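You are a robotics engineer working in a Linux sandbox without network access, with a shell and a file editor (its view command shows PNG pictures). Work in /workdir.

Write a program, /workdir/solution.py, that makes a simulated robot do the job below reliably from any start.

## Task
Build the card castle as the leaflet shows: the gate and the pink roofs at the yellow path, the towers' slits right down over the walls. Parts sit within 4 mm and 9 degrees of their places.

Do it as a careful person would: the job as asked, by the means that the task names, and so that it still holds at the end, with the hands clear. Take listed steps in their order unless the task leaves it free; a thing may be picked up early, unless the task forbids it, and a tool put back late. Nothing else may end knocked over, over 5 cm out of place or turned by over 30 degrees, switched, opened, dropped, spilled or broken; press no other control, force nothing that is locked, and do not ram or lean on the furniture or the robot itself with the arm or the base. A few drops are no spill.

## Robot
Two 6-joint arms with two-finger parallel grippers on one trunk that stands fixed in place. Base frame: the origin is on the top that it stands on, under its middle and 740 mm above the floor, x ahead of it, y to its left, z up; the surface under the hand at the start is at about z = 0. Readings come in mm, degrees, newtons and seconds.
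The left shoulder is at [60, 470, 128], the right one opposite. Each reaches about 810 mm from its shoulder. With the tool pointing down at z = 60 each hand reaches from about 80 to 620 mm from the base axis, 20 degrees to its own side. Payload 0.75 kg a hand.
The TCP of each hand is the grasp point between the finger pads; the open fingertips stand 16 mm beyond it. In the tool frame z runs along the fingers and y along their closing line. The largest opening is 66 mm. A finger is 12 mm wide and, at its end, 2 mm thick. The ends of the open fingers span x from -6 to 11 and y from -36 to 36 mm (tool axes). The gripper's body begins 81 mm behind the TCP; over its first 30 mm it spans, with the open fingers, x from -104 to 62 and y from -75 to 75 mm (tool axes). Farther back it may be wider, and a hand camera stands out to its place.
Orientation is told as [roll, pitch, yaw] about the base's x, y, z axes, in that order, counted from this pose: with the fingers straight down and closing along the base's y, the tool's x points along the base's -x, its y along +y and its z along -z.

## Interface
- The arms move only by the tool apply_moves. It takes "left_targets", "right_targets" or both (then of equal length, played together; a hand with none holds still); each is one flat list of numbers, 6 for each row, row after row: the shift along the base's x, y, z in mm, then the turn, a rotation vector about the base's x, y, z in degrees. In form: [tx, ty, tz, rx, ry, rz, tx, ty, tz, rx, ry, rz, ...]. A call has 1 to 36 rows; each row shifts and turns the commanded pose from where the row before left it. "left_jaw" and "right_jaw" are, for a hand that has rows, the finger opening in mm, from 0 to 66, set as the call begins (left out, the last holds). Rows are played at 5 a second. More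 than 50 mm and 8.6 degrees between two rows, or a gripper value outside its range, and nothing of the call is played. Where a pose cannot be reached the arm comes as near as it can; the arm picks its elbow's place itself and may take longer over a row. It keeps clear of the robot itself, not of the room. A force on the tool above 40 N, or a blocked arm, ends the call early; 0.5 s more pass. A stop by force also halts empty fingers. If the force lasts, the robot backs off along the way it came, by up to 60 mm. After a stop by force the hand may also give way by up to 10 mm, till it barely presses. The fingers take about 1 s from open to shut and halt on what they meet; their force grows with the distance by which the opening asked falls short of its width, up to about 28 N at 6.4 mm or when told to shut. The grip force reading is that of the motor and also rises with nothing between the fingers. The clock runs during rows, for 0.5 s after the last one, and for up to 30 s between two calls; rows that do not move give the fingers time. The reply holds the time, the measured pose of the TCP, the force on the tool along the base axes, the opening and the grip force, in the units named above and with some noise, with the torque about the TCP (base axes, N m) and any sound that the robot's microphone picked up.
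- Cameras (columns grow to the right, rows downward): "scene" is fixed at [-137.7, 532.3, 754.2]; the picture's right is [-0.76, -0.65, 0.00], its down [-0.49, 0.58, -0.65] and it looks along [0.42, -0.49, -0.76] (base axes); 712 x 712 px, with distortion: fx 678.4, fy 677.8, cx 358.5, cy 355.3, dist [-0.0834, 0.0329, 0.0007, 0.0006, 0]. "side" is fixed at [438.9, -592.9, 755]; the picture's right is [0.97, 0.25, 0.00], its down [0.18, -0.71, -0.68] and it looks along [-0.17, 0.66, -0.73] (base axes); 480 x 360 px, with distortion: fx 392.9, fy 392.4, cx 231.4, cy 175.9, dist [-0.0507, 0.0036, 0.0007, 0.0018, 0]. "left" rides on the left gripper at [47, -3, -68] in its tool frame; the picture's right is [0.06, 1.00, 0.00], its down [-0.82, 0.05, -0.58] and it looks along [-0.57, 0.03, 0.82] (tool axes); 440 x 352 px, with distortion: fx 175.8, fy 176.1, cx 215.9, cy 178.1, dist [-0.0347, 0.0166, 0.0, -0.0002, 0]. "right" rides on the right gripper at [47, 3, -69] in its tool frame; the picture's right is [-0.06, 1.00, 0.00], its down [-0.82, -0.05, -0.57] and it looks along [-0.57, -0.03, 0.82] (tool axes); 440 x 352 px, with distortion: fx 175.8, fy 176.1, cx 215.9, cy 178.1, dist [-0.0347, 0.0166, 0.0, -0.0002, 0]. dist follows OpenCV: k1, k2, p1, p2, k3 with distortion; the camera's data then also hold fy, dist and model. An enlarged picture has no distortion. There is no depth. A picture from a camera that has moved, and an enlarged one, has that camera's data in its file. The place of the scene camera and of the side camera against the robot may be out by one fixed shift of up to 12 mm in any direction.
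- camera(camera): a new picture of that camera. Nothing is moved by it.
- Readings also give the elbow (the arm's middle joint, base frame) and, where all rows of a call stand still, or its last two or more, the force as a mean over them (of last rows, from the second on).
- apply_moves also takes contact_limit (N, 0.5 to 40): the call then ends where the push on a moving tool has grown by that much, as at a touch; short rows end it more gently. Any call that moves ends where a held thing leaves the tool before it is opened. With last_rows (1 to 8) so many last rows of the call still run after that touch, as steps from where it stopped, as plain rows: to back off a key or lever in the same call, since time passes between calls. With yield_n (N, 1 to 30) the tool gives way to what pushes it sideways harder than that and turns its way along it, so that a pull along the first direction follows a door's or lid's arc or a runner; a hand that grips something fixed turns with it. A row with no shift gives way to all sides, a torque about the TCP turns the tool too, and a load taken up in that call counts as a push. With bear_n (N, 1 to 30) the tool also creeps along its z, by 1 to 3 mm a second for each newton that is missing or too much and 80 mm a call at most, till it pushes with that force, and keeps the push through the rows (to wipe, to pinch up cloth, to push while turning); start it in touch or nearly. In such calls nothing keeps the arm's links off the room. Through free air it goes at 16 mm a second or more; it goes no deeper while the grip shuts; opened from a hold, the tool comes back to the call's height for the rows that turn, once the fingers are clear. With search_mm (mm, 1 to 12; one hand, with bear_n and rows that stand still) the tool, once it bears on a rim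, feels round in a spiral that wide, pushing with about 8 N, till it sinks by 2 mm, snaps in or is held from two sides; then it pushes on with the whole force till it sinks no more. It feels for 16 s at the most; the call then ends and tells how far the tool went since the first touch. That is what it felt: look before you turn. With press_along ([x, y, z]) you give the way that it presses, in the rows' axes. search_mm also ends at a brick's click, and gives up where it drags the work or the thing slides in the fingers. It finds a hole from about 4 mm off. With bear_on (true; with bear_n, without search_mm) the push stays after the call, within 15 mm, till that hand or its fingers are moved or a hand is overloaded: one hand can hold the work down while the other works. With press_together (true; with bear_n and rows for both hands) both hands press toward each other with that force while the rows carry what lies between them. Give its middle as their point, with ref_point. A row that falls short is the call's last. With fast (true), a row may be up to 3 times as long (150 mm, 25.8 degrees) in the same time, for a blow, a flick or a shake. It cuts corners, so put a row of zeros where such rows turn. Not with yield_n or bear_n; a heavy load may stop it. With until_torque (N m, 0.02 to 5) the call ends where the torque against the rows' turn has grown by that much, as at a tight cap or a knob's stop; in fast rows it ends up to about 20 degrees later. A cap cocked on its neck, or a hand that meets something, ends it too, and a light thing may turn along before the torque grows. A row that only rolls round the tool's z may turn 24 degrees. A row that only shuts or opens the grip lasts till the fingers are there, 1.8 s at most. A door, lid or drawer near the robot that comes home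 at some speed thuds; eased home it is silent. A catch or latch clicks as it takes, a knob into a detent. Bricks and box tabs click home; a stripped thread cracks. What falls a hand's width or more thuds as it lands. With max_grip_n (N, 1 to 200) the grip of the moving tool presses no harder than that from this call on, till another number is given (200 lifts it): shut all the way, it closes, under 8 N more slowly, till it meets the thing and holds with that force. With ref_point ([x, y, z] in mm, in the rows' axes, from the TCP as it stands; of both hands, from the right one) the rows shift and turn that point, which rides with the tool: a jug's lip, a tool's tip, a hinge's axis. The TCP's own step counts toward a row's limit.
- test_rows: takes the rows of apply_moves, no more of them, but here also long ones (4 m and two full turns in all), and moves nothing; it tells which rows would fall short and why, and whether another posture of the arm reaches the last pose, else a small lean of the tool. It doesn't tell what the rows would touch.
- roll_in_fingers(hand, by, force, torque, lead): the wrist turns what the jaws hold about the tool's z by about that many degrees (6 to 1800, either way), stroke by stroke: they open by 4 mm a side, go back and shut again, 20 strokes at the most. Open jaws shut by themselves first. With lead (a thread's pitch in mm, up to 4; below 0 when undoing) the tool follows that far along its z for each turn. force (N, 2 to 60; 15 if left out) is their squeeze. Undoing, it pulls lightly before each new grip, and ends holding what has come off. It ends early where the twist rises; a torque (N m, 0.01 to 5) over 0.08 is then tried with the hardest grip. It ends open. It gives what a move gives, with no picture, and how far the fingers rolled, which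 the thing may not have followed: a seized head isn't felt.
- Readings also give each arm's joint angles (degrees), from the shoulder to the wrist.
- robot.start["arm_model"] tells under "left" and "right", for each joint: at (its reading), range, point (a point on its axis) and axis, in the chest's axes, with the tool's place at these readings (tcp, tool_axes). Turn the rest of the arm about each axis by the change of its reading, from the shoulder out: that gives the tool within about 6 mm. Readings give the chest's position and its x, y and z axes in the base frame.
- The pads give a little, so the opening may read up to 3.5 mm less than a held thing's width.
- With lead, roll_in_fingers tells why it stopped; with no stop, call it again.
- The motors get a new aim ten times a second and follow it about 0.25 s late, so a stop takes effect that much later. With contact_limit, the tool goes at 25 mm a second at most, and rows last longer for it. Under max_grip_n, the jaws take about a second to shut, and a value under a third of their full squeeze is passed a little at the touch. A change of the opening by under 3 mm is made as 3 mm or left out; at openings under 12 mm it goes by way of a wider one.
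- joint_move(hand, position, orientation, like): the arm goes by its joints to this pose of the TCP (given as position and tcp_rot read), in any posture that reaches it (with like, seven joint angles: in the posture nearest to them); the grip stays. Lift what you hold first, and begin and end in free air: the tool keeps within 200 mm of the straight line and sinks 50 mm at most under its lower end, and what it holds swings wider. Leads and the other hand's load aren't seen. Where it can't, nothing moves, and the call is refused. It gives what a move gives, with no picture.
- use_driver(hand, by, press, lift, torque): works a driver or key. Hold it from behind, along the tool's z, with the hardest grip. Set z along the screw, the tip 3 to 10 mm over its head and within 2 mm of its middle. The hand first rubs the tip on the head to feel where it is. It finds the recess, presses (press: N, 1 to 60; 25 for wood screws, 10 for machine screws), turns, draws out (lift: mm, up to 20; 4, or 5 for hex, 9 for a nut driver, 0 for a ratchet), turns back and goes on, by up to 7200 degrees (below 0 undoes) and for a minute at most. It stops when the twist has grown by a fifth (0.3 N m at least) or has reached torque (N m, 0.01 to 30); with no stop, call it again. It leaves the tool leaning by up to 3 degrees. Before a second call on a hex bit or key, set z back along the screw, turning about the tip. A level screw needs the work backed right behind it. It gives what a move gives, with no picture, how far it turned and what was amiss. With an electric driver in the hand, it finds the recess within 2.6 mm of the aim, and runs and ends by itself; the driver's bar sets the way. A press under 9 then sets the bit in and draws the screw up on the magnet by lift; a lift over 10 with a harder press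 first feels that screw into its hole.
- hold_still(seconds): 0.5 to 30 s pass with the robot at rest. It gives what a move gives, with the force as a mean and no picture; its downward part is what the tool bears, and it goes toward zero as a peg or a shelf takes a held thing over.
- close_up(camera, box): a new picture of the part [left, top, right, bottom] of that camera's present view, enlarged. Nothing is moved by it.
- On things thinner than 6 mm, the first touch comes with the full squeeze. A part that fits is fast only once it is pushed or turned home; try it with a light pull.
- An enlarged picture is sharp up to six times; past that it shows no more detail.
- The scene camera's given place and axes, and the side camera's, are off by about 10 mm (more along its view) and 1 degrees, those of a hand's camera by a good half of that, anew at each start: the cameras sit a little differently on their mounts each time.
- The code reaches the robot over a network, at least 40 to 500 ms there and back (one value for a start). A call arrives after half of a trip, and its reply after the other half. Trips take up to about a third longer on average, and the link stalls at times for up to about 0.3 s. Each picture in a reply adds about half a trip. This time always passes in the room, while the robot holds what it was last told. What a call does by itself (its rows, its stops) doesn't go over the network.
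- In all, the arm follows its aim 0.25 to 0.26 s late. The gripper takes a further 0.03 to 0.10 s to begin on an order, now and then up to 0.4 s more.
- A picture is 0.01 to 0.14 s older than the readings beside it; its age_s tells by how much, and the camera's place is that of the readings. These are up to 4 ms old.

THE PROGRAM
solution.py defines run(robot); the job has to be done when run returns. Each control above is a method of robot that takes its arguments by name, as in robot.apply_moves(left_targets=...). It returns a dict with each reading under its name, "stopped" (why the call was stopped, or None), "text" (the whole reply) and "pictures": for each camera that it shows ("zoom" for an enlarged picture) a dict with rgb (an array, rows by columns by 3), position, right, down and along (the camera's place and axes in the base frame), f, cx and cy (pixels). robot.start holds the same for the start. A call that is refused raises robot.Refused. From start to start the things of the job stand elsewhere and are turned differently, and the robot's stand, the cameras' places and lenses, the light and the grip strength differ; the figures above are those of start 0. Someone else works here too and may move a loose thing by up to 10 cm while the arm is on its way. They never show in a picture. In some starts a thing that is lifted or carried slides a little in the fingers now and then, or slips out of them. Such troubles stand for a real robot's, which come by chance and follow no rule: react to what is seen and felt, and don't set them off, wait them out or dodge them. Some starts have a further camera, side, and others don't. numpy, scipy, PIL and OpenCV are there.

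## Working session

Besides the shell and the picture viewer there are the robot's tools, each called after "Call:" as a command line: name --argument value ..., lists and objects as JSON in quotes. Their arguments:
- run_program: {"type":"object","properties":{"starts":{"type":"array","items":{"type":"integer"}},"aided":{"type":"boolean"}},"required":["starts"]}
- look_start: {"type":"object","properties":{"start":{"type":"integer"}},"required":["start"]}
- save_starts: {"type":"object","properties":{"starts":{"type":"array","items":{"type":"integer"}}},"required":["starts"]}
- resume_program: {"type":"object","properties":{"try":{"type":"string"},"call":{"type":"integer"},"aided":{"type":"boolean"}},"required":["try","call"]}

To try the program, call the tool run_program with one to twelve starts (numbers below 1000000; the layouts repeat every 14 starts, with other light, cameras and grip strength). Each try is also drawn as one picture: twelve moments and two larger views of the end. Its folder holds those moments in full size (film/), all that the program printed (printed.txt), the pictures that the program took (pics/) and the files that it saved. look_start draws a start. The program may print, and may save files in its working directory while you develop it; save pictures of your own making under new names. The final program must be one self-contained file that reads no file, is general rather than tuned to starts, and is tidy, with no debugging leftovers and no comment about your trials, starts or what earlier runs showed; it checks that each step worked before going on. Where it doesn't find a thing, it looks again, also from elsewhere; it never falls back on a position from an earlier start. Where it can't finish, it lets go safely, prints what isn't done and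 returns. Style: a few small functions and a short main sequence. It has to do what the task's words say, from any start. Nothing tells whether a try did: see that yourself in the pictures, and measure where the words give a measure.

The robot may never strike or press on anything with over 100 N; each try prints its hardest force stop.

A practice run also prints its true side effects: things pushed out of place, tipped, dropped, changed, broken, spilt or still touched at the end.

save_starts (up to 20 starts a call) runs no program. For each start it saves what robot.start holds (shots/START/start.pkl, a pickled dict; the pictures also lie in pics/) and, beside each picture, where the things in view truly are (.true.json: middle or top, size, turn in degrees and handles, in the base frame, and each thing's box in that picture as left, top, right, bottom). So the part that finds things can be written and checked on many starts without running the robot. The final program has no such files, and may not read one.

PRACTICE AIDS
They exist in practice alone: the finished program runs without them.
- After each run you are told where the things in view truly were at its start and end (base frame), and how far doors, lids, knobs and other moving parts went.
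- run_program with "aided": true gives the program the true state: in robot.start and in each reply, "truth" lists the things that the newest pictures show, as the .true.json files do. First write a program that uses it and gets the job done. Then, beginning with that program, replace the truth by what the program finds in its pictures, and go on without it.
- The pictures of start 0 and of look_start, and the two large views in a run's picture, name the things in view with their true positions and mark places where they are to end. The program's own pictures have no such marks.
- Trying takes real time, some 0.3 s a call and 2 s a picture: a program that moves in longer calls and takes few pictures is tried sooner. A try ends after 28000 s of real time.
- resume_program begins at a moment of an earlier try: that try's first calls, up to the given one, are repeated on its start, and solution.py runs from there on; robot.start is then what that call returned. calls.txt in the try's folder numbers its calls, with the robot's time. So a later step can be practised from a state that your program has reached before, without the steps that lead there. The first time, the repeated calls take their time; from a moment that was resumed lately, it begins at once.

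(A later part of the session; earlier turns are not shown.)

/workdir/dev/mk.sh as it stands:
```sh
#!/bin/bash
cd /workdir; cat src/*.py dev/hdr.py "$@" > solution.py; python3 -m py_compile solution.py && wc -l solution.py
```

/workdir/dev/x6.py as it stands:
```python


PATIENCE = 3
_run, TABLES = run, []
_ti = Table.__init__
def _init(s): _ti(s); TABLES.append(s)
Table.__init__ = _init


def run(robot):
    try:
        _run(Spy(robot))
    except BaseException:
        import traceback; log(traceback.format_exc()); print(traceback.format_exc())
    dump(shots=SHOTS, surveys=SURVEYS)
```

```bash
cd /workdir; cat src/g_act.py src/h_main.py
```

```text
# ---------------------------------------------------------------- moving about and looking closely

PARKED = 325, 280, 280, -122, -27  # a stance: x, y, z, turn and lean


def travel(table, arm, goal, **options):
    """Move the hand, with the part that it holds, to the goal by a free way."""
    balls = hand_balls(arm.opening)
    if arm.part:
        balls = np.r_[balls, np.insert(apply(arm.held, arm.part.kind.coarse), 3, 3.0, axis=1)]
    route = plan_route(arm, goal, table.obstacles(arm.part), balls)
    if route is None:
        raise Trouble("there is no free way")
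    arm.follow(route, **options)


def park(table, arms, but=None):
    """Take the open hands out of the way, to where their cameras see the castle from two corners."""
    for arm in sorted(arms, key=lambda arm: arm.pose[1, 3] * arm.side):
        goal = arm.stance(*PARKED)
        if arm is not but and np.linalg.norm(gap(arm.pose, goal)[:3]) > 30:
            travel(table, arm, goal, jaw=66)


def refit(table, views, part, doubt, guesses=None, reaches=(14, 8, 4, 3), restarts=0, enough=0.5):
    """Correct a part's pose from pictures, starting from the best of some guesses; whether it was seen."""
    scenery, steps = table.scenery(but=part), [np.zeros(6), *table.rng.normal(0, doubt, (restarts, 6))]
    fits = [fit_model(views, part.kind.solids, guess, doubt, scenery, reaches, nudged(guess, step))
            for guess in ([part.pose] if guesses is None else guesses) for step in steps]
    fit = max(fits, key=lambda fit: fit.count * fit.share)
    log("refit", part.name, gap(part.pose, fit.pose), fit.share, [int(f.count) for f in fits][:3], *[shot(view, part.kind.solids, fit.pose, scenery) for view in views])
    seen = fit.share > enough and fit.count > 30
    if seen:
        part.pose = fit.pose
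    return seen


def refit_base(table, view, doubt=(3, 3, 1.5, 0.3, 0.3, 1)):
    """Correct the poses of the base and of all that is built on it; whether it was seen."""
    fit = fit_model([view], BASE, table.base, doubt, table.scenery(base=False), (10, 5, 3))
    log("base", gap(table.base, fit.pose), fit.share, fit.count, shot(view, BASE, fit.pose, table.scenery(base=False)))
    seen = fit.share > 0.5 and fit.count > 40
    if seen:
        table.move_base(fit.pose)
    return seen


def refit_castle(table, view, place):
    """Correct the castle's pose by the base or, at a roof's place, by the tower under it; whether that was seen."""
    if place < 8:
        return refit_base(table, view)
    tower, = table.supports(place)
    known = tower.pose
    seen = refit(table, [view], tower, [3, 3, 2, 0.3, 0.3, 1], reaches=(12, 6, 3))
    change, tower.pose = tower.pose @ inv(known), known
    table.move_base(change @ table.base)
    return seen


def align(table, view):
    """Correct a picture's pose so that it shows the base where that is known to be; whether it shows it."""
    known = table.base
    seen = refit_base(table, view, (6, 6, 4, 1, 1, 1.5))
    view.move(known @ inv(table.base))
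    table.move_base(known)
    return seen


def inspect(table, arms):
    """Look at the castle with both parked hands; whether its uppermost parts sit in their places."""
    park(table, arms)
    views = [arm.look(apply(table.base, 60 * Z), 300) for arm in arms]
    if not any(refit_base(table, view, (6, 6, 4, 1, 1, 1.5)) for view in views):
        return False
    views, built = [view for view in views if align(table, view)], table.built()
    for part in sorted(built, key=lambda part: -part.place):
        guesses = table.base @ PLACES[part.place] @ part.kind.leans
        seen = refit(table, views, part, [1, 1, 1, 1.5, 1.5, 1.5], guesses, (5, 3), enough=0.35)
        log("   built", part.name, part.place, gap(PLACES[part.place], inv(table.base) @ part.pose), truth_of(part))
        covered = any(part in table.supports(other.place) for other in table.built())
        if not covered and not (seen and table.is_seated(part, part.place)):
            part.place, part.suspect = None, True
    return table.built() == built


def walk_round(table, arms, point, count=3):
    """Enlarged pictures of a point, taken aslant from sides that lie as far apart as can be."""
    obstacles, balls, views, turns = table.obstacles(), hand_balls(66), [], []
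    choices = [(arm, turn, pointing(point, turn, -40) @ frame(at=[-15, 0, -150]))
               for arm in arms for turn in range(0, 360, 15)]
    choices = [(arm, turn, pose) for arm, turn, pose in choices
               if arm.leeway(raised(pose, (0, 60))).min() > 3 and clearance(obstacles, pose[None], balls) > 15]
    for _ in range(count if choices else 0):
        arm, turn, pose = max(choices, key=lambda choice: min([120] + [abs(wrap(choice[1] - done)) for done in turns])
                              + point[1] * choice[0].side / 10)
        park(table, arms, but=arm)
        travel(table, arm, pose)
        views.append(arm.look(point, 170))
        turns.append(turn)
    return views


def study(table, arms, views, part):
    """Look closely at a part that the pictures leave in doubt, and forget it if it isn't there; whether it is."""
    close = walk_round(table, arms, part.middle)
    for view in close if table.is_on_base(part) else []:
        align(table, view)
    views += close
    part.darkness = part.darkness * (not part.suspect)
    before = part.pose  # dev
    fit = confirm(table, close or views_of(views, part.middle), part, np.array([8, 8, 8, 8, 8, 8]))
    log("study", part.name, part.middle.round(), gap(before, fit.pose), fit.share, *[shot(view, part.kind.solids, fit.pose, table.scenery(but=part)) for view in close])
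    part.suspect = False
    if fit.share < 0.45:
        table.parts.remove(part)
    return part in table.parts


# ---------------------------------------------------------------- taking a part and putting it down

GRIP = 6  # newtons


def settle(arm, held, goal, within):
    """Correct the hand's pose till the point that it carries rests at the goal."""
    for _ in range(8):
        miss = gap(arm.pose @ held, goal)
        if np.hypot(*miss[:2]) < within and abs(miss[2]) < 2 * within:
            return
        arm.glide(goal @ inv(held), 3)


def lower(arm, start, goal):
    """Lower the hand in short steps till it is there or is held up; how far it then is above the goal."""
    way, lags = gap(start, goal), [0.0]
    count = int(-way[2] / 3) + 1
    for share in [*np.arange(1, count + 1) / count, 1, 1]:
        aim = nudged(start, way * share)
        arm.glide(aim, 1.5)
        lags.append(-gap(arm.pose, aim)[2])
        if min(lags[-2:]) > 3.5 or arm.load > 12 or gap(arm.pose, goal)[2] > -0.8:
            break
    return -gap(arm.pose, goal)[2]


def spot(table, arm, part):
    """Correct the pose of a part that lies under the hand."""
    if not refit(table, [arm.look(part.middle, 140)], part, [5, 5, 3, 3, 3, 4], restarts=12):
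        raise Trouble(f"a {part.name} isn't where it was")


def pick(table, move):
    """Take the part and lift it."""
    arm, part, grasp = move.arm, move.part, move.grasp
    travel(table, arm, shifted(part.pose @ grasp, 55 * Z), jaw=part.kind.gape)
    spot(table, arm, part)
    arm.glide(shifted(part.pose @ grasp, 12 * Z), 8)
    settle(arm, inv(grasp), shifted(part.pose, 12 * Z), 1.5)
    spot(table, arm, part)
    settle(arm, inv(grasp), shifted(part.pose, 10 * Z), 1.5)
    if lower(arm, shifted(part.pose @ grasp, 10 * Z), shifted(part.pose @ grasp, -2 * move.grazing * Z)) > 3 + 3 * move.grazing:
        raise Trouble("the fingers met something")
    arm.set_jaw(0, rows=8, max_grip_n=GRIP)
    log("gripped", arm.opening, arm.grip, gap(arm.pose, part.pose @ grasp))
    arm.part, arm.held, part.place = part, inv(arm.pose) @ part.pose, None
    arm.glide(shifted(arm.pose, 18 * Z), 3)
    arm.glide(shifted(arm.pose, 30 * Z), 8)
    check_hold(table, arm)


def watch(arm):
    """An enlarged picture of the held part's lower end and what is round it."""
    view = arm.look(apply(arm.pose @ arm.held, 0.3 * arm.part.kind.top * Z), 150)
    arm.part.pose = arm.pose @ arm.held
    return view


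def is_holding(arm):
    return arm.part is not None and abs(arm.opening - arm.part.kind.width + 1) < 5


def check_hold(table, arm):
    """See how the part sits in the fingers, where it may have swung or slid."""
    if not is_holding(arm):
        raise Trouble(f"the {arm.part.name} isn't in the fingers")
    view, pivot = watch(arm), frame(at=[3.5, 0, 13])
    guesses = [shifted(arm.pose @ pivot @ frame(swing * Y) @ inv(pivot) @ arm.held, -slide * Z)
               for swing in range(-60, 61, 6) for slide in (0, 6, 12, -7, -14)]
    if not any(refit(table, [view], arm.part, [3, 3, 3, 4, 4, 4], poses) for poses in (None, guesses)):
        raise Trouble(f"the {arm.part.name} has slipped")
    if arm.part.kind is TOWER:
        find_slits(table, [view], arm.part)
        refit(table, [view], arm.part, [3, 3, 3, 4, 4, 4])
    arm.held = inv(arm.pose) @ arm.part.pose


def entry_offset(table, place):
    """By how much the tops of the parts that a place's part meets are off their places, in the base's axes."""
    offset = np.zeros(3)
    for part in table.supports(place):
        pose, seat = inv(table.base) @ part.pose, PLACES[part.place]
        if part.kind is WALL:
            top = apply(PLACES[place], WALL_SHOULDER * Z)
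            offset += pose[:3, 1] * ((pose[:3, 3] - top) @ pose[:3, 1]) * [1, 1, 0]
        else:
            offset += apply(pose, TOWER_TOP * Z) - apply(seat, TOWER_TOP * Z)
    return offset


def insert(table, arm, place, seat):
    """Lower the held part into its seat, looking after each step; whether it went in."""
    part, offset = arm.part, entry_offset(table, place)
    for number, (height, share) in enumerate(part.kind.way_in):
        for push in range(3):
            aim = table.base @ shifted(seat, height * Z + share * offset)
            arm.glide(aim @ inv(arm.held), 1.5 if number else 4)
            if number == 0:
                settle(arm, arm.held, aim, 0.8)
            view = watch(arm)
            refit_castle(table, view, place)
            seen = refit(table, [view], part, [2, 2, 2, 3, 3, 3])
            miss = gap(part.pose, table.base @ shifted(seat, height * Z + share * offset))
            log("  insert", height, miss, arm.opening)
            if not seen or np.hypot(*miss[3:5]) > 4.5 or (miss[2] < -3 and (push == 2 or arm.load > 20)):
                return False
            if miss[2] > (-3 if height else -1.2) or arm.load > 20:
                break
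    return True


def let_go(arm):
    arm.set_jaw(arm.part.kind.gape, rows=4)
    arm.part = None
    arm.glide(shifted(arm.pose, 15 * Z), 3)
    arm.glide(shifted(arm.pose, 35 * Z), 10)


def build_in(table, arm, place):
    """Carry the held part to its place in the castle and put it in."""
    part, kind = arm.part, arm.part.kind
    for attempt in range(5):
        goal = easiest_goal(table, arm, table.seats(kind, place))
        if goal is None:
            raise Trouble(f"the {part.name} sits badly in the fingers")
        seat = inv(table.base) @ goal
        travel(table, arm, table.base @ shifted(seat, (kind.entry + 15) * Z + entry_offset(table, place)) @ inv(arm.held))
        check_hold(table, arm)
        seen = [refit_castle(table, arm.look(), place)]
        view = arm.look(apply(table.base @ seat, kind.entry * Z), 110)
        seen += [refit(table, [view], under, [1, 1, 1, 1, 1, 1], reaches=(8, 4, 3)) for under in table.supports(place)]
        if not any(seen):
            raise Trouble("the castle isn't where it was")
        log("offset", entry_offset(table, place))
        if insert(table, arm, place, seat):
            part.place = place
            return let_go(arm)
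        arm.glide(shifted(arm.pose, (kind.entry + 15 - gap(table.base @ seat, arm.pose @ arm.held)[2]) * Z), 3)
        check_hold(table, arm)
    raise Trouble(f"the {part.name} doesn't go in")


def set_down(table, arm, goal):
    """Leave the held part on the table."""
    travel(table, arm, shifted(goal, 35 * Z) @ inv(arm.held))
    with contextlib.suppress(Trouble):
        check_hold(table, arm)
    start = shifted(goal, 10 * Z) @ inv(arm.held)
    arm.glide(start, 4)
    lower(arm, start, goal @ inv(arm.held))
    arm.part.pose = goal
    let_go(arm)


def make_move(table, arms):
    """Build the next part in, or first move one that is in the way or lies badly."""
    move = next(filter(None, possible_moves(table, arms)), None)
    if move is None:
        raise Trouble(f"no {table.work_left()[0][0]} can be taken")
    log("== move", move.part.name, move.part.middle.round(), move.place, move.goal[:3, 3].round(), move.arm.name, move.cost, np.degrees(np.arctan2(move.grasp[2, 0], -move.grasp[2, 2])), len(REC))
    park(table, arms, but=move.arm)
    move.part.suspect = True
    pick(table, move)
    if move.place is None:
        set_down(table, move.arm, move.goal)
        move.part.suspect, move.part.moves = False, move.part.moves + 1
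        if not study(table, arms, [], move.part):
            raise Trouble(f"the {move.part.name} didn't stay where it was put")
    else:
        build_in(table, move.arm, move.place)
        if not inspect(table, arms):
            raise Trouble("not all that is built sits in its place")
    move.part.suspect = False


def free_hand(table, arms, arm):
    """After trouble, put down what the hand still holds, open it and raise it."""
    if is_holding(arm):
        goal = easiest_goal(table, arm, *resting_poses(table, arms, arm.part))
        if goal is not None:
            with contextlib.suppress(Trouble):
                set_down(table, arm, goal)
    if is_holding(arm):
        height = apply(arm.pose @ arm.held, arm.part.kind.cloud)[:, 2].min()
        lower(arm, arm.pose, shifted(arm.pose, -max(height - 3, 1) * Z))
    arm.set_jaw(min(66, arm.opening + 8), rows=3)
    arm.part = None
    arm.glide(shifted(arm.pose, np.clip(200 - arm.pose[2, 3], 0, 80) * Z), 6)


# ---------------------------------------------------------------- looking over the table, and the job itself

PATIENCE = 7  # how many troubles to bear at one stage of the castle

# Stances (x, y, z, turn, lean) to take pictures from; the low ones are for the empty base only.
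REST = 280, 450, 300, 0, 0
HIGH_TOUR = [(330, 420, 290, -140, -5), (340, 260, 290, -175, -10), (330, 90, 290, -160, 0),
             PARKED, (330, 130, 290, -60, 0), (250, 330, 300, -20, -5), (200, 150, 300, 0, -10),
             (220, 130, 280, 65, -10), (160, 210, 290, 90, -5), (150, 260, 280, -140, -15)]
LOW_TOUR = [(210, 400, 300, -90, 0), (210, 290, 300, -90, 10), (200, 300, 260, -180, 0), (200, 150, 260, -180, 0),
            (170, 0, 190, -180, -25), (190, -20, 180, -90, -25), (210, 170, 290, -90, 10), (140, 20, 180, 0, 30),
            (190, -10, 180, 30, 18)]


def tour(arm, stances, jitter=np.zeros(5)):
    views = []
    for stance in stances:
        with contextlib.suppress(Trouble):
            arm.swing(arm.stance(*stance + jitter))
        views.append(arm.look())
    arm.swing(arm.stance(*REST))
    return views


def get_bearings(table, arms):
    """Calibrate cameras and arms on the base; the pictures taken for that."""
    views = []
    for arm in arms:
        x, y, z = arm.pose[:3, 3]
        arm.glide(shifted(arm.pose, [min(x, 330) - x, 0, max(0, 280 - z) * (abs(y) > 200)]), 40)
        arm.swing(arm.stance(*REST), jaw=66)
    for arm in arms:
        for stance in LOW_TOUR[:4]:
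            arm.swing(arm.stance(*stance))
            if calibrate_camera(arm):
                break
        own = tour(arm, LOW_TOUR) + tour(arm, HIGH_TOUR)
        calibrate_colours(arm, own)
        views += own
    table.base = calibrate_arms(arms, views)
    return views


def look_again(table, arms):
    """New pictures of the whole table, from stances a little off the earlier ones."""
    inspect(table, arms)
    for arm in arms:
        arm.swing(arm.stance(*REST), jaw=66)
    jitter = table.rng.uniform([-10, 0, 0, -15, -6], [10, 25, 15, 15, 6])
    views = [view for arm in arms for view in tour(arm, HIGH_TOUR, jitter)]
    near, scenery = views_of(views, table.base[:3, 3], 8), table.scenery(base=False)
    fit = fit_model(near, BASE, table.base, [6, 6, 2, 0.3, 0.3, 2], scenery, (10, 5, 3))
    log("base again", gap(table.base, fit.pose), fit.share)
    if fit.share < 0.55:
        fits = [fit_model(near, BASE, found.pose, [9, 9, 9, 3, 3, 3]) for found in map(find_base, near) if found]
        if not fits:
            raise Trouble("the base isn't seen")
        fit = max(fits, key=lambda fit: fit.count)
        fit.pose = path_first(fit.pose, views)
    table.move_base(fit.pose)
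    return views


def take_stock(table, arms, views):
    """Find out from the pictures where every part is, and which ones sit in their places."""
    log("survey", snapshot(table, views))
    doubtful = []
    for part in table.loose():
        fit = fit_model(views_of(views, part.middle), part.kind.solids, part.pose, [4, 4, 4, 3, 3, 3],
                        table.scenery(but=part), (4, 3))
        log("known", part.name, part.middle.round(), gap(part.pose, fit.pose), fit.share)
        if fit.share < 0.45 or np.abs(gap(part.pose, fit.pose)).max() > 10:
            table.parts.remove(part)
        elif fit.share < 0.6 or part.suspect:
            doubtful.append(part)
    votes = Votes(views, table.parts)
    if table.leaflet is None:
        table.leaflet = find_leaflet(views, votes, table.rng)
    for part in doubtful + find_parts(table, views, votes):
        study(table, arms, views, part)
    walls = table.of_kind(WALL)
    if walls and not any(wall.gate for wall in walls):
        darkness = [door_darkness(table, views, wall) for wall in walls]
        log("doors", darkness)
        walls[np.argmax(darkness)].gate = max(darkness) > 0.3
    if table.spots is None:
        table.spots = resting_spots(table, Votes(views, table.parts))
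    for name, places in table.work_left():
        for part, place in itertools.product(table.loose(), places):
            if part.name == name and table.is_seated(part, place):
                part.place = place
    log("stock", [(p.name, p.middle.round(), round(p.tilt), p.place) for p in table.parts], len(table.spots))


def run(robot):
    table, arms = Table(), [Arm(robot, name) for name in ("left", "right")]
    troubles = []  # for each, how many parts had been built in
    while troubles.count(len(table.built())) < PATIENCE:
        try:
            take_stock(table, arms, get_bearings(table, arms) if table.base is None else look_again(table, arms))
            if len(table.parts) < len(PLACES) and troubles.count(len(table.built())) < 3:
                raise Trouble("not all parts are seen")
            while table.work_left():
                make_move(table, arms)
            if not inspect(table, arms):
                raise Trouble("not all that is built sits in its place")
            print("The castle is built.")
            return
        except (Trouble, robot.Refused) as trouble:
            print(f"Looking again: {trouble}.")
            log("!! TROUBLE", trouble, len(REC))
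            troubles.append(len(table.built()))
            table.mishaps += [arm.pose for arm in arms]
            for arm in arms:
                with contextlib.suppress(Trouble, robot.Refused):
                    free_hand(table, arms, arm)
    print("Not done:", ", ".join(f"{len(places)} x {name}" for name, places in table.work_left()) or "the last check")
```

```bash
cd /workdir; dev/mk.sh dev/x6.py; cat dev/lg.sh; df -h /workdir | tail -1; du -sh runs
```

```text
1756 solution.py
#!/bin/bash
# short view of a run's log
for r in "$@"; do for d in /workdir/runs/$r*; do echo "### $d"; grep -E "== move|!!|study|doors|Error|File |costs|base again|calibration|fingers|${PAT:-zzzz}" $d/log.txt | cut -c1-${W:-150}; tail -1 $d/log.txt | cut -c1-100; done; done
/dev/vda        252G  6.3G   75G   8% /
4.4G	runs
```

Call:
run_program --starts '[0,1,2,3,4,5,6,7]' --aided true

```text
start 0: the program ran to its end; ended at 917 s after 688 calls; force stops 0; side effects: none; picture: runs/028_start0/film.png
truly, at the start (base frame, mm): castle base middle [216.0, -49.0, 10.0], turned -91.0 degrees; gate wall middle [305.0, -262.0, 38.0], turned 91.0 degrees; slit tower middle [125.0, -329.0, 54.0], turned -120.0 degrees; pink tower roof middle [331.0, 156.0, 39.0], turned -110.0 degrees; castle wall middle [260.0, -262.0, 38.0], turned 91.0 degrees; slit tower middle [158.0, -217.0, 54.0], turned 116.0 degrees; pink tower roof middle [207.0, 243.0, 39.0], turned -67.0 degrees; castle wall middle [215.0, -263.0, 38.0], turned 91.0 degrees; slit tower middle [10.0, 195.0, 22.0], turned -78.0 degrees; blue tower roof middle [353.0, 271.0, 39.0], turned -75.0 degrees; castle wall middle [350.0, -261.0, 38.0], turned 91.0 degrees; slit tower middle [107.0,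 293.0, 54.0], turned 130.0 degrees; blue tower roof middle [202.0, 112.0, 36.0], turned -134.0 degrees; tower board middle [219.0, 214.0, 3.0], turned 92.0 degrees; wall board middle [235.0, -263.0, 10.0], turned 91.0 degrees
truly, at the end (base frame, mm): castle base middle [216.0, -49.0, 10.0], turned -91.0 degrees; gate wall middle [151.0, -48.0, 44.0], turned 89.0 degrees; slit tower middle [280.0, -114.0, 60.0], turned 89.0 degrees; pink tower roof middle [150.0, -112.0, 130.0], turned -159.0 degrees; castle wall middle [215.0, -114.0, 44.0], turned 179.0 degrees; slit tower middle [150.0, -113.0, 60.0], turned -1.0 degrees; pink tower roof middle [152.0, 17.0, 130.0], turned -131.0 degrees; castle wall middle [216.0, 16.0, 44.0], turned -1.0 degrees; slit tower middle [152.0, 17.0, 60.0], turned -90.0 degrees; blue tower roof middle [282.0, 16.0, 130.0], turned -73.0 degrees; castle wall middle [281.0, -49.0, 44.0], turned 90.0 degrees; slit tower middle [282.0, 16.0, 60.0], turned 179.0 degrees; blue tower roof middle [280.0, -114.0, 130.0], turned -115.0 degrees; wall board middle [235.0, -263.0, 10.0], turned 91.0 degrees; tower board middle [219.0, 214.0, 3.0], turned 92.0 degrees
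The castle is built.

start 1: the program ran to its end; ended at 1433 s after 856 calls; force stops 0; side effects: none; picture: runs/028_start1/film.png
truly, at the start (base frame, mm): castle base middle [210.0, -4.0, 10.0], turned -92.0 degrees; gate wall middle [55.0, 200.0, 38.0], turned -90.0 degrees; slit tower middle [239.0, 270.0, 54.0], turned -45.0 degrees; pink tower roof middle [44.0, -201.0, 39.0], turned 79.0 degrees; castle wall middle [100.0, 200.0, 38.0], turned -90.0 degrees; slit tower middle [257.0, 141.0, 54.0], turned 93.0 degrees; pink tower roof middle [153.0, -305.0, 39.0], turned -18.0 degrees; castle wall middle [145.0, 200.0, 38.0], turned -90.0 degrees; slit tower middle [309.0, -152.0, 22.0], turned 158.0 degrees; blue tower roof middle [28.0, -286.0, 39.0], turned 79.0 degrees; castle wall middle [10.0, 200.0, 38.0], turned -90.0 degrees; slit tower middle [307.0, -313.0, 44.0], turned -93.0 degrees; blue tower roof middle [133.0, -218.0, 39.0], turned 79.0 degrees; coin chute middle [330.0, -695.0, 46.0], turned 180.0 degrees; tower board middle [125.0, -260.0, 3.0], turned -101.0 degrees; castle leaflet middle [443.0, -105.0, 133.0], turned -94.0 degrees
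truly, at the end (base frame, mm): castle base middle [210.0, -4.0, 10.0], turned -92.0 degrees; gate wall middle [145.0, -3.0, 44.0], turned -92.0 degrees; slit tower middle [147.0, 62.0, 60.0], turned -90.0 degrees; pink tower roof middle [148.0, 62.0, 130.0], turned 41.0 degrees; castle wall middle [275.0, -5.0, 44.0], turned -92.0 degrees; slit tower middle [277.0, 59.0, 60.0], turned 179.0 degrees; pink tower roof middle [144.0, -67.0, 130.0], turned -28.0 degrees; castle wall middle [213.0, 61.0, 44.0], turned -2.0 degrees; slit tower middle [143.0, -67.0, 60.0], turned -2.0 degrees; blue tower roof middle [277.0, 58.0, 130.0], turned 3.0 degrees; castle wall middle [208.0, -69.0, 44.0], turned -1.0 degrees; slit tower middle [273.0, -71.0, 60.0], turned 88.0 degrees; blue tower roof middle [273.0, -71.0, 130.0], turned 84.0 degrees; castle leaflet middle [443.0, -105.0, 133.0], turned -94.0 degrees; tower board middle [125.0, -260.0, 3.0], turned -101.0 degrees; wall board middle [125.0, 200.0, 10.0], turned -90.0 degrees
Looking again: stopped in row 7 (left hand): the held thing left the tool; the commanded pose is now the measured one.
Looking again: the castle isn't where it was.
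The castle is built.

start 2: the program ran to its end; ended at 2076 s after 1408 calls; force stops 0; side effects: none; picture: runs/028_start2/film.png
truly, at the start (base frame, mm): castle base middle [160.0, -30.0, 10.0], turned -90.0 degrees; gate wall middle [40.0, 216.0, 38.0], turned -95.0 degrees; slit tower middle [211.0, 283.0, 54.0], turned -130.0 degrees; pink tower roof middle [7.0, -214.0, 39.0], turned 101.0 degrees; castle wall middle [85.0, 212.0, 38.0], turned -95.0 degrees; slit tower middle [138.0, 78.0, 33.0], turned -8.0 degrees; pink tower roof middle [135.0, -324.0, 39.0], turned 130.0 degrees; castle wall middle [130.0, 208.0, 38.0], turned -95.0 degrees; slit tower middle [211.0, -174.0, 54.0], turned -111.0 degrees; blue tower roof middle [25.0, -323.0, 39.0], turned 20.0 degrees; castle wall middle [-4.0, 220.0, 38.0], turned -95.0 degrees; slit tower middle [318.0, -292.0, 22.0], turned -86.0 degrees; blue tower roof middle [129.0, -187.0, 39.0], turned -76.0 degrees; coin chute middle [330.0, -695.0, 46.0], turned 180.0 degrees; tower board middle [110.0, -258.0, 3.0], turned -89.0 degrees; castle leaflet middle [438.0, -56.0, 133.0], turned -83.0 degrees
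truly, at the end (base frame, mm): castle base middle [169.0, -8.0, 10.0], turned -95.0 degrees; gate wall middle [104.0, -2.0, 44.0], turned -95.0 degrees; slit tower middle [239.0, 51.0, 60.0], turned 174.0 degrees; pink tower roof middle [7.0, -214.0, 39.0], turned 101.0 degrees; castle wall middle [234.0, -13.0, 44.0], turned -95.0 degrees; slit tower middle [110.0, 62.0, 60.0], turned -93.0 degrees; pink tower roof middle [135.0, -324.0, 39.0], turned 130.0 degrees; castle wall middle [173.0, 57.0, 44.0], turned -5.0 degrees; slit tower middle [98.0, -68.0, 60.0], turned -4.0 degrees; blue tower roof middle [25.0, -323.0, 39.0], turned 20.0 degrees; castle wall middle [162.0, -73.0, 44.0], turned -5.0 degrees; slit tower middle [228.0, -79.0, 60.0], turned 85.0 degrees; blue tower roof middle [228.0, -79.0, 130.0], turned -77.0 degrees; tower board middle [110.0, -258.0, 3.0], turned -89.0 degrees; wall board middle [110.0, 210.0, 10.0], turned -95.0 degrees; castle leaflet middle [438.0, -56.0, 133.0], turned -83.0 degrees
Looking again: the tower doesn't go in.
Looking again: the tower doesn't go in.
Looking again: the tower sits badly in the fingers.
Looking again: the tower sits badly in the fingers.
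Looking again: out of reach.
Looking again: out of reach.
Looking again: out of reach.
Not done: 1 x blue roof, 2 x pink roof

start 3: the program ran to its end; ended at 1001 s after 711 calls; force stops 0; side effects: none; picture: runs/028_start3/film.png
truly, at the start (base frame, mm): castle base middle [201.0, -26.0, 10.0], turned -92.0 degrees; gate wall middle [44.0, 218.0, 38.0], turned -93.0 degrees; slit tower middle [201.0, 281.0, 54.0], turned -106.0 degrees; pink tower roof middle [36.0, -179.0, 39.0], turned -73.0 degrees; castle wall middle [89.0, 216.0, 38.0], turned -93.0 degrees; slit tower middle [209.0, 144.0, 54.0], turned 170.0 degrees; pink tower roof middle [142.0, -301.0, 39.0], turned 83.0 degrees; castle wall middle [134.0, 214.0, 38.0], turned -93.0 degrees; slit tower middle [248.0, -195.0, 54.0], turned 52.0 degrees; blue tower roof middle [26.0, -288.0, 39.0], turned -60.0 degrees; castle wall middle [-1.0, 220.0, 38.0], turned -93.0 degrees; slit tower middle [273.0, -325.0, 54.0], turned 22.0 degrees; blue tower roof middle [152.0, -215.0, 39.0], turned 83.0 degrees; tower board middle [147.0, -258.0, 3.0], turned -97.0 degrees; coin chute middle [330.0, -695.0, 46.0], turned -180.0 degrees; castle leaflet middle [443.0, -65.0, 133.0], turned -90.0 degrees
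truly, at the end (base frame, mm): castle base middle [201.0, -26.0, 10.0], turned -92.0 degrees; gate wall middle [136.0, -24.0, 44.0], turned -91.0 degrees; slit tower middle [268.0, 36.0, 60.0], turned 177.0 degrees; pink tower roof middle [138.0, 40.0, 130.0], turned -87.0 degrees; castle wall middle [266.0, -29.0, 44.0], turned 88.0 degrees; slit tower middle [138.0, 40.0, 60.0], turned -92.0 degrees; pink tower roof middle [135.0, -89.0, 130.0], turned 85.0 degrees; castle wall middle [204.0, 38.0, 44.0], turned -1.0 degrees; slit tower middle [134.0, -89.0, 60.0], turned -3.0 degrees; blue tower roof middle [265.0, -93.0, 130.0], turned -67.0 degrees; castle wall middle [199.0, -92.0, 44.0], turned -2.0 degrees; slit tower middle [264.0, -94.0, 60.0], turned 90.0 degrees; blue tower roof middle [267.0, 36.0, 130.0], turned -15.0 degrees; castle leaflet middle [443.0, -65.0, 133.0], turned -90.0 degrees; tower board middle [147.0, -258.0, 3.0], turned -97.0 degrees; wall board middle [114.0, 215.0, 10.0], turned -93.0 degrees
The castle is built.

start 4: the program ran to its end; ended at 1060 s after 778 calls; force stops 0; side effects: none; picture: runs/028_start4/film.png
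truly, at the start (base frame, mm): castle base middle [182.0, 39.0, 10.0], turned -89.0 degrees; gate wall middle [35.0, 258.0, 38.0], turned -94.0 degrees; slit tower middle [160.0, 359.0, 50.0], turned -141.0 degrees; pink tower roof middle [3.0, -152.0, 39.0], turned -32.0 degrees; castle wall middle [80.0, 255.0, 38.0], turned -94.0 degrees; slit tower middle [232.0, 218.0, 54.0], turned 59.0 degrees; pink tower roof middle [117.0, -260.0, 39.0], turned 84.0 degrees; castle wall middle [125.0, 252.0, 38.0], turned -94.0 degrees; slit tower middle [244.0, -189.0, 54.0], turned -57.0 degrees; blue tower roof middle [2.0, -288.0, 39.0], turned -18.0 degrees; castle wall middle [-10.0, 262.0, 38.0], turned -94.0 degrees; slit tower middle [186.0, -257.0, 54.0], turned -103.0 degrees; blue tower roof middle [125.0, -120.0, 36.0], turned -176.0 degrees; tower board middle [122.0, -217.0, 3.0], turned -96.0 degrees; coin chute middle [330.0, -645.0, 46.0], turned 180.0 degrees
truly, at the end (base frame, mm): castle base middle [182.0, 39.0, 10.0], turned -89.0 degrees; gate wall middle [117.0, 38.0, 44.0], turned -90.0 degrees; slit tower middle [116.0, 103.0, 60.0], turned -88.0 degrees; pink tower roof middle [119.0, -27.0, 130.0], turned -60.0 degrees; castle wall middle [180.0, 104.0, 44.0], turned 0.0 degrees; slit tower middle [246.0, 105.0, 60.0], turned -179.0 degrees; pink tower roof middle [117.0, 103.0, 130.0], turned 10.0 degrees; castle wall middle [247.0, 41.0, 44.0], turned -89.0 degrees; slit tower middle [248.0, -25.0, 60.0], turned 91.0 degrees; blue tower roof middle [245.0, 105.0, 130.0], turned -103.0 degrees; castle wall middle [182.0, -26.0, 44.0], turned 0.0 degrees; slit tower middle [118.0, -27.0, 60.0], turned 2.0 degrees; blue tower roof middle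 [249.0, -25.0, 130.0], turned -141.0 degrees; tower board middle [121.0, -217.0, 3.0], turned -96.0 degrees; wall board middle [104.0, 254.0, 10.0], turned -94.0 degrees; castle leaflet middle [498.0, -4.0, 133.0], turned -81.0 degrees
Looking again: not all parts are seen.
The castle is built.

start 5: the program ran to its end; ended at 1808 s after 855 calls; force stops 0; side effects: none; picture: runs/028_start5/film.png
truly, at the start (base frame, mm): castle base middle [166.0, 21.0, 10.0], turned -87.0 degrees; gate wall middle [54.0, 255.0, 38.0], turned -85.0 degrees; slit tower middle [189.0, 336.0, 54.0], turned 81.0 degrees; pink tower roof middle [13.0, -168.0, 39.0], turned 106.0 degrees; castle wall middle [99.0, 259.0, 38.0], turned -85.0 degrees; slit tower middle [195.0, 246.0, 54.0], turned 18.0 degrees; pink tower roof middle [136.0, -308.0, 36.0], turned 5.0 degrees; castle wall middle [144.0, 263.0, 38.0], turned -85.0 degrees; slit tower middle [320.0, -85.0, 22.0], turned 100.0 degrees; blue tower roof middle [-8.0, -290.0, 39.0], turned 96.0 degrees; castle wall middle [10.0, 251.0, 38.0], turned -85.0 degrees; slit tower middle [217.0, -368.0, 22.0], turned 3.0 degrees; blue tower roof middle [125.0, -167.0, 39.0], turned 90.0 degrees; coin chute middle [330.0, -645.0, 46.0], turned -180.0 degrees; tower board middle [125.0, -210.0, 3.0], turned -90.0 degrees; castle leaflet middle [470.0, -90.0, 133.0], turned -85.0 degrees
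truly, at the end (base frame, mm): castle base middle [166.0, 21.0, 10.0], turned -87.0 degrees; gate wall middle [101.0, 17.0, 44.0], turned -87.0 degrees; slit tower middle [234.0, -41.0, 60.0], turned 93.0 degrees; pink tower roof middle [13.0, -168.0, 39.0], turned 106.0 degrees; castle wall middle [162.0, 86.0, 44.0], turned 3.0 degrees; slit tower middle [228.0, 89.0, 60.0], turned -177.0 degrees; pink tower roof middle [136.0, -308.0, 36.0], turned 5.0 degrees; castle wall middle [231.0, 25.0, 44.0], turned -87.0 degrees; slit tower middle [302.0, -338.0, 48.0], turned -93.0 degrees; blue tower roof middle [-8.0, -290.0, 39.0], turned 96.0 degrees; castle wall middle [169.0, -44.0, 44.0], turned 3.0 degrees; slit tower middle [105.0, -47.0, 60.0], turned 4.0 degrees; blue tower roof middle [125.0, -167.0, 39.0], turned 90.0 degrees; tower board middle [125.0, -210.0, 3.0], turned -90.0 degrees; castle leaflet middle [470.0, -90.0, 133.0], turned -85.0 degrees; wall board middle [124.0, 261.0, 10.0], turned -85.0 degrees
Looking again: out of reach.
Looking again: the tower has slipped.
Looking again: the tower has slipped.
Looking again: the castle isn't where it was.
Looking again: the castle isn't where it was.
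Not done: 1 x tower, 2 x blue roof, 2 x pink roof

start 6: the program ran to its end; ended at 991 s after 669 calls; force stops 0; side effects: none; picture: runs/028_start6/film.png
truly, at the start (base frame, mm): castle base middle [166.0, 26.0, 10.0], turned -90.0 degrees; gate wall middle [74.0, 264.0, 38.0], turned -90.0 degrees; slit tower middle [217.0, 312.0, 54.0], turned 156.0 degrees; pink tower roof middle [20.0, -148.0, 39.0], turned -84.0 degrees; castle wall middle [119.0, 264.0, 38.0], turned -90.0 degrees; slit tower middle [209.0, 192.0, 54.0], turned -135.0 degrees; pink tower roof middle [140.0, -248.0, 39.0], turned 82.0 degrees; castle wall middle [164.0, 264.0, 38.0], turned -90.0 degrees; slit tower middle [258.0, -146.0, 54.0], turned 157.0 degrees; blue tower roof middle [16.0, -285.0, 36.0], turned 112.0 degrees; castle wall middle [29.0, 265.0, 38.0], turned -90.0 degrees; slit tower middle [256.0, -259.0, 54.0], turned -142.0 degrees; blue tower roof middle [153.0, -163.0, 39.0], turned 82.0 degrees; tower board middle [147.0, -205.0, 3.0], turned -98.0 degrees; coin chute middle [330.0, -645.0, 46.0], turned 180.0 degrees; wall board middle [144.0, 264.0, 10.0], turned -90.0 degrees
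truly, at the end (base frame, mm): castle base middle [166.0, 26.0, 10.0], turned -90.0 degrees; gate wall middle [101.0, 26.0, 44.0], turned -90.0 degrees; slit tower middle [231.0, 90.0, 60.0], turned 179.0 degrees; pink tower roof middle [102.0, 90.0, 130.0], turned -84.0 degrees; castle wall middle [166.0, 91.0, 44.0], turned 0.0 degrees; slit tower middle [102.0, 91.0, 60.0], turned -91.0 degrees; pink tower roof middle [101.0, -39.0, 130.0], turned 82.0 degrees; castle wall middle [231.0, 24.0, 44.0], turned -90.0 degrees; slit tower middle [231.0, -40.0, 60.0], turned 90.0 degrees; blue tower roof middle [231.0, 89.0, 130.0], turned 22.0 degrees; castle wall middle [166.0, -39.0, 44.0], turned 0.0 degrees; slit tower middle [101.0, -39.0, 60.0], turned 0.0 degrees; blue tower roof middle [231.0, -40.0, 130.0], turned 30.0 degrees; castle leaflet middle [455.0, 47.0, 133.0], turned -78.0 degrees; tower board middle [147.0, -205.0, 3.0], turned -98.0 degrees; wall board middle [144.0, 264.0, 10.0], turned -90.0 degrees
The castle is built.

start 7: the program ran to its end; ended at 1524 s after 978 calls; force stops 0; side effects: none; picture: runs/028_start7/film.png
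truly, at the start (base frame, mm): castle base middle [192.0, 28.0, 10.0], turned 79.0 degrees; gate wall middle [245.0, -200.0, 38.0], turned 90.0 degrees; slit tower middle [101.0, -330.0, 48.0], turned 141.0 degrees; pink tower roof middle [299.0, 231.0, 39.0], turned -49.0 degrees; castle wall middle [200.0, -200.0, 38.0], turned 90.0 degrees; slit tower middle [37.0, -135.0, 54.0], turned -165.0 degrees; pink tower roof middle [178.0, 326.0, 39.0], turned 26.0 degrees; castle wall middle [155.0, -200.0, 38.0], turned 90.0 degrees; slit tower middle [43.0, 233.0, 54.0], turned -164.0 degrees; blue tower roof middle [284.0, 319.0, 39.0], turned 40.0 degrees; castle wall middle [290.0, -200.0, 38.0], turned 90.0 degrees; slit tower middle [-42.0, 274.0, 22.0], turned -97.0 degrees; blue tower roof middle [171.0, 227.0, 39.0], turned -92.0 degrees; tower board middle [173.0, 270.0, 3.0], turned 88.0 degrees; wall board middle [175.0, -200.0, 10.0], turned 90.0 degrees
truly, at the end (base frame, mm): castle base middle [192.0, 29.0, 10.0], turned 79.0 degrees; gate wall middle [256.0, 16.0, 44.0], turned 79.0 degrees; slit tower middle [244.0, -47.0, 60.0], turned 79.0 degrees; pink tower roof middle [299.0, 231.0, 39.0], turned -49.0 degrees; castle wall middle [128.0, 40.0, 44.0], turned 79.0 degrees; slit tower middle [268.0, 81.0, 60.0], turned 168.0 degrees; pink tower roof middle [205.0, 277.0, 39.0], turned -153.0 degrees; castle wall middle [204.0, 93.0, 44.0], turned -10.0 degrees; slit tower middle [141.0, 104.0, 60.0], turned -99.0 degrees; blue tower roof middle [284.0, 319.0, 39.0], turned 40.0 degrees; castle wall middle [181.0, -35.0, 44.0], turned 169.0 degrees; slit tower middle [89.0, 271.0, 28.0], turned -53.0 degrees; blue tower roof middle [216.0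, 402.0, 33.0], turned -92.0 degrees; tower board middle [173.0, 270.0, 3.0], turned 88.0 degrees; wall board middle [174.0, -200.0, 10.0], turned 90.0 degrees
Looking again: a tower isn't where it was.
Looking again: no tower can be taken.
Looking again: no tower can be taken.
Not done: 1 x tower, 2 x blue roof, 2 x pink roof
```

```bash
cd /workdir; W=140 dev/lg.sh 028_start2 | grep -v -E "costs|fingers|calibr"
```

```text
### /workdir/runs/028_start2
  214 study tower [215. 287.  53.] [ 0.42  0.7   2.14  0.07 -0.07  1.23] 0.96 #0 #1 #2
  221 study tower [ 216. -171.   56.] [ 1.3   1.29  0.94  0.42 -1.13  0.52] 0.88 #3 #4 #5
  228 study tower [142.  80.  33.] [ 0.12  0.87  0.02  1.28  1.89 -0.56] 0.72 #9 #10 #11
  237 study tower [ 324. -290.   26.] [ 0.49  0.47  0.75  0.17 -0.08 -0.34] 0.91 #12 #13 #14
  238 doors [(0.05072903633117676), (0.7288830280303955), (0.026679635047912598), (0.03982043266296387)]
  307 == move tower [142.  80.  33.] None [192. 366.   0.] left 10.47 -75.0 118
  348 study tower [196. 367.  45.] [ 3.91  0.58 -2.06 -0.53 -0.17  0.8 ] 0.9 #21 #22 #23
  348 == move gate [ 43. 218.  36.] 0 [ 99. -28.  12.] left 0.19 -30.0 150
  373 == move wall [133. 212.  39.] 3 [166.  37.  14.] left 0.01 -20.0 184
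  396 == move wall [ 88. 215.  37.] 2 [232. -28.  15.] left 0.56 -15.0 219
  424 == move wall [ -2. 223.  38.] 1 [167. -93.  15.] left 2.73 -45.0 261
  451 == move tower [196. 367.  45.] 7 [231.  37.  14.] left 0.01 -20.0 300
  551 !! TROUBLE the tower doesn't go in 405
  612 base again [-1.56 -0.14 -2.42  0.23 -0.13 -0.25] 0.91
  632 study tower [186. 166.  53.] [ 0.34 -2.47 -0.16 -0.53  0.03  1.49] 0.96 #227 #228 #229
  633 == move tower [215. 287.  53.] 7 [230.  37.  11.] left 0.01 -20.0 473
  705 == move tower [186. 166.  53.] 4 [102.  36.  13.] left 0.02 -25.0 556
  754 == move tower [ 216. -171.   56.] 5 [102. -95.  15.] right 0.03 -25.0 608
  873 !! TROUBLE the tower doesn't go in 728
  921 base again [-2.12  0.3  -2.83  0.23 -0.23 -0.44] 0.91
  936 study tower [ 246. -392.   51.] [ 0.76  3.53  3.78 -0.17 -0.89  0.62] 0.95 #483 #484 #485
  936 == move tower [ 246. -392.   51.] 5 [100. -94.  12.] right 0.09 -25.0 799
 1054 base again [ 1.78  6.03  1.4   0.03 -0.1  -0.17] 0.8
 1068 study tower [ 246. -384.   51.] [ 0.66  0.18  3.79 -0.22 -0.86 -1.15] 0.95 #585 #586 #587
 1068 == move tower [ 246. -384.   51.] 5 [104. -65.  12.] right 0.66 -35.0 961
 1139 == move tower [ 324. -290.   26.] 6 [235. -75.  15.] right 11.52 -60.0 1061
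 1255 base again [-2.14 -1.22 -2.02  0.14 -0.15 -0.26] 0.91
 1267 study tower [ 250. -378.   51.] [-0.93 -0.09  3.63 -0.25 -0.84 -1.17] 0.95 #755 #756 #757
 1268 == move tower [ 250. -378.   51.] 6 [232. -77.  13.] right 0.22 -20.0 1187
 1307 == move blue roof [ 133. -185.   41.] 10 [235. -74. 102.] right 0.01 -20.0 1249
 1327 == move blue roof [  30. -321.   39.] 11 [245.  55.  99.] right 0.35 -35.0 1285
 1328 !! TROUBLE out of reach 1286
 1355 base again [-1.85 -0.46 -2.24  0.13 -0.09 -0.33] 0.92
 1366 study blue roof [  30. -322.   40.] [-0.19 -1.03  0.94 -0.67  0.19 -3.9 ] 0.88 #872 #873 #874
 1367 == move blue roof [  30. -322.   40.] 11 [244.  54.  97.] right 2.82 -35.0 1344
 1367 !! TROUBLE out of reach 1345
 1393 base again [-1.87 -0.88 -1.98  0.05 -0.11 -0.19] 0.88
 1404 study blue roof [  30. -321.   40.] [-0.01  0.09 -0.02  0.12  0.18  6.36] 0.87 #896 #897 #898
 1404 == move blue roof [  30. -321.   40.] 11 [244.  54.  97.] right 4.63 -35.0 1403
 1405 !! TROUBLE out of reach 1404
 1405 !! TROUBLE out of reach 1404
```

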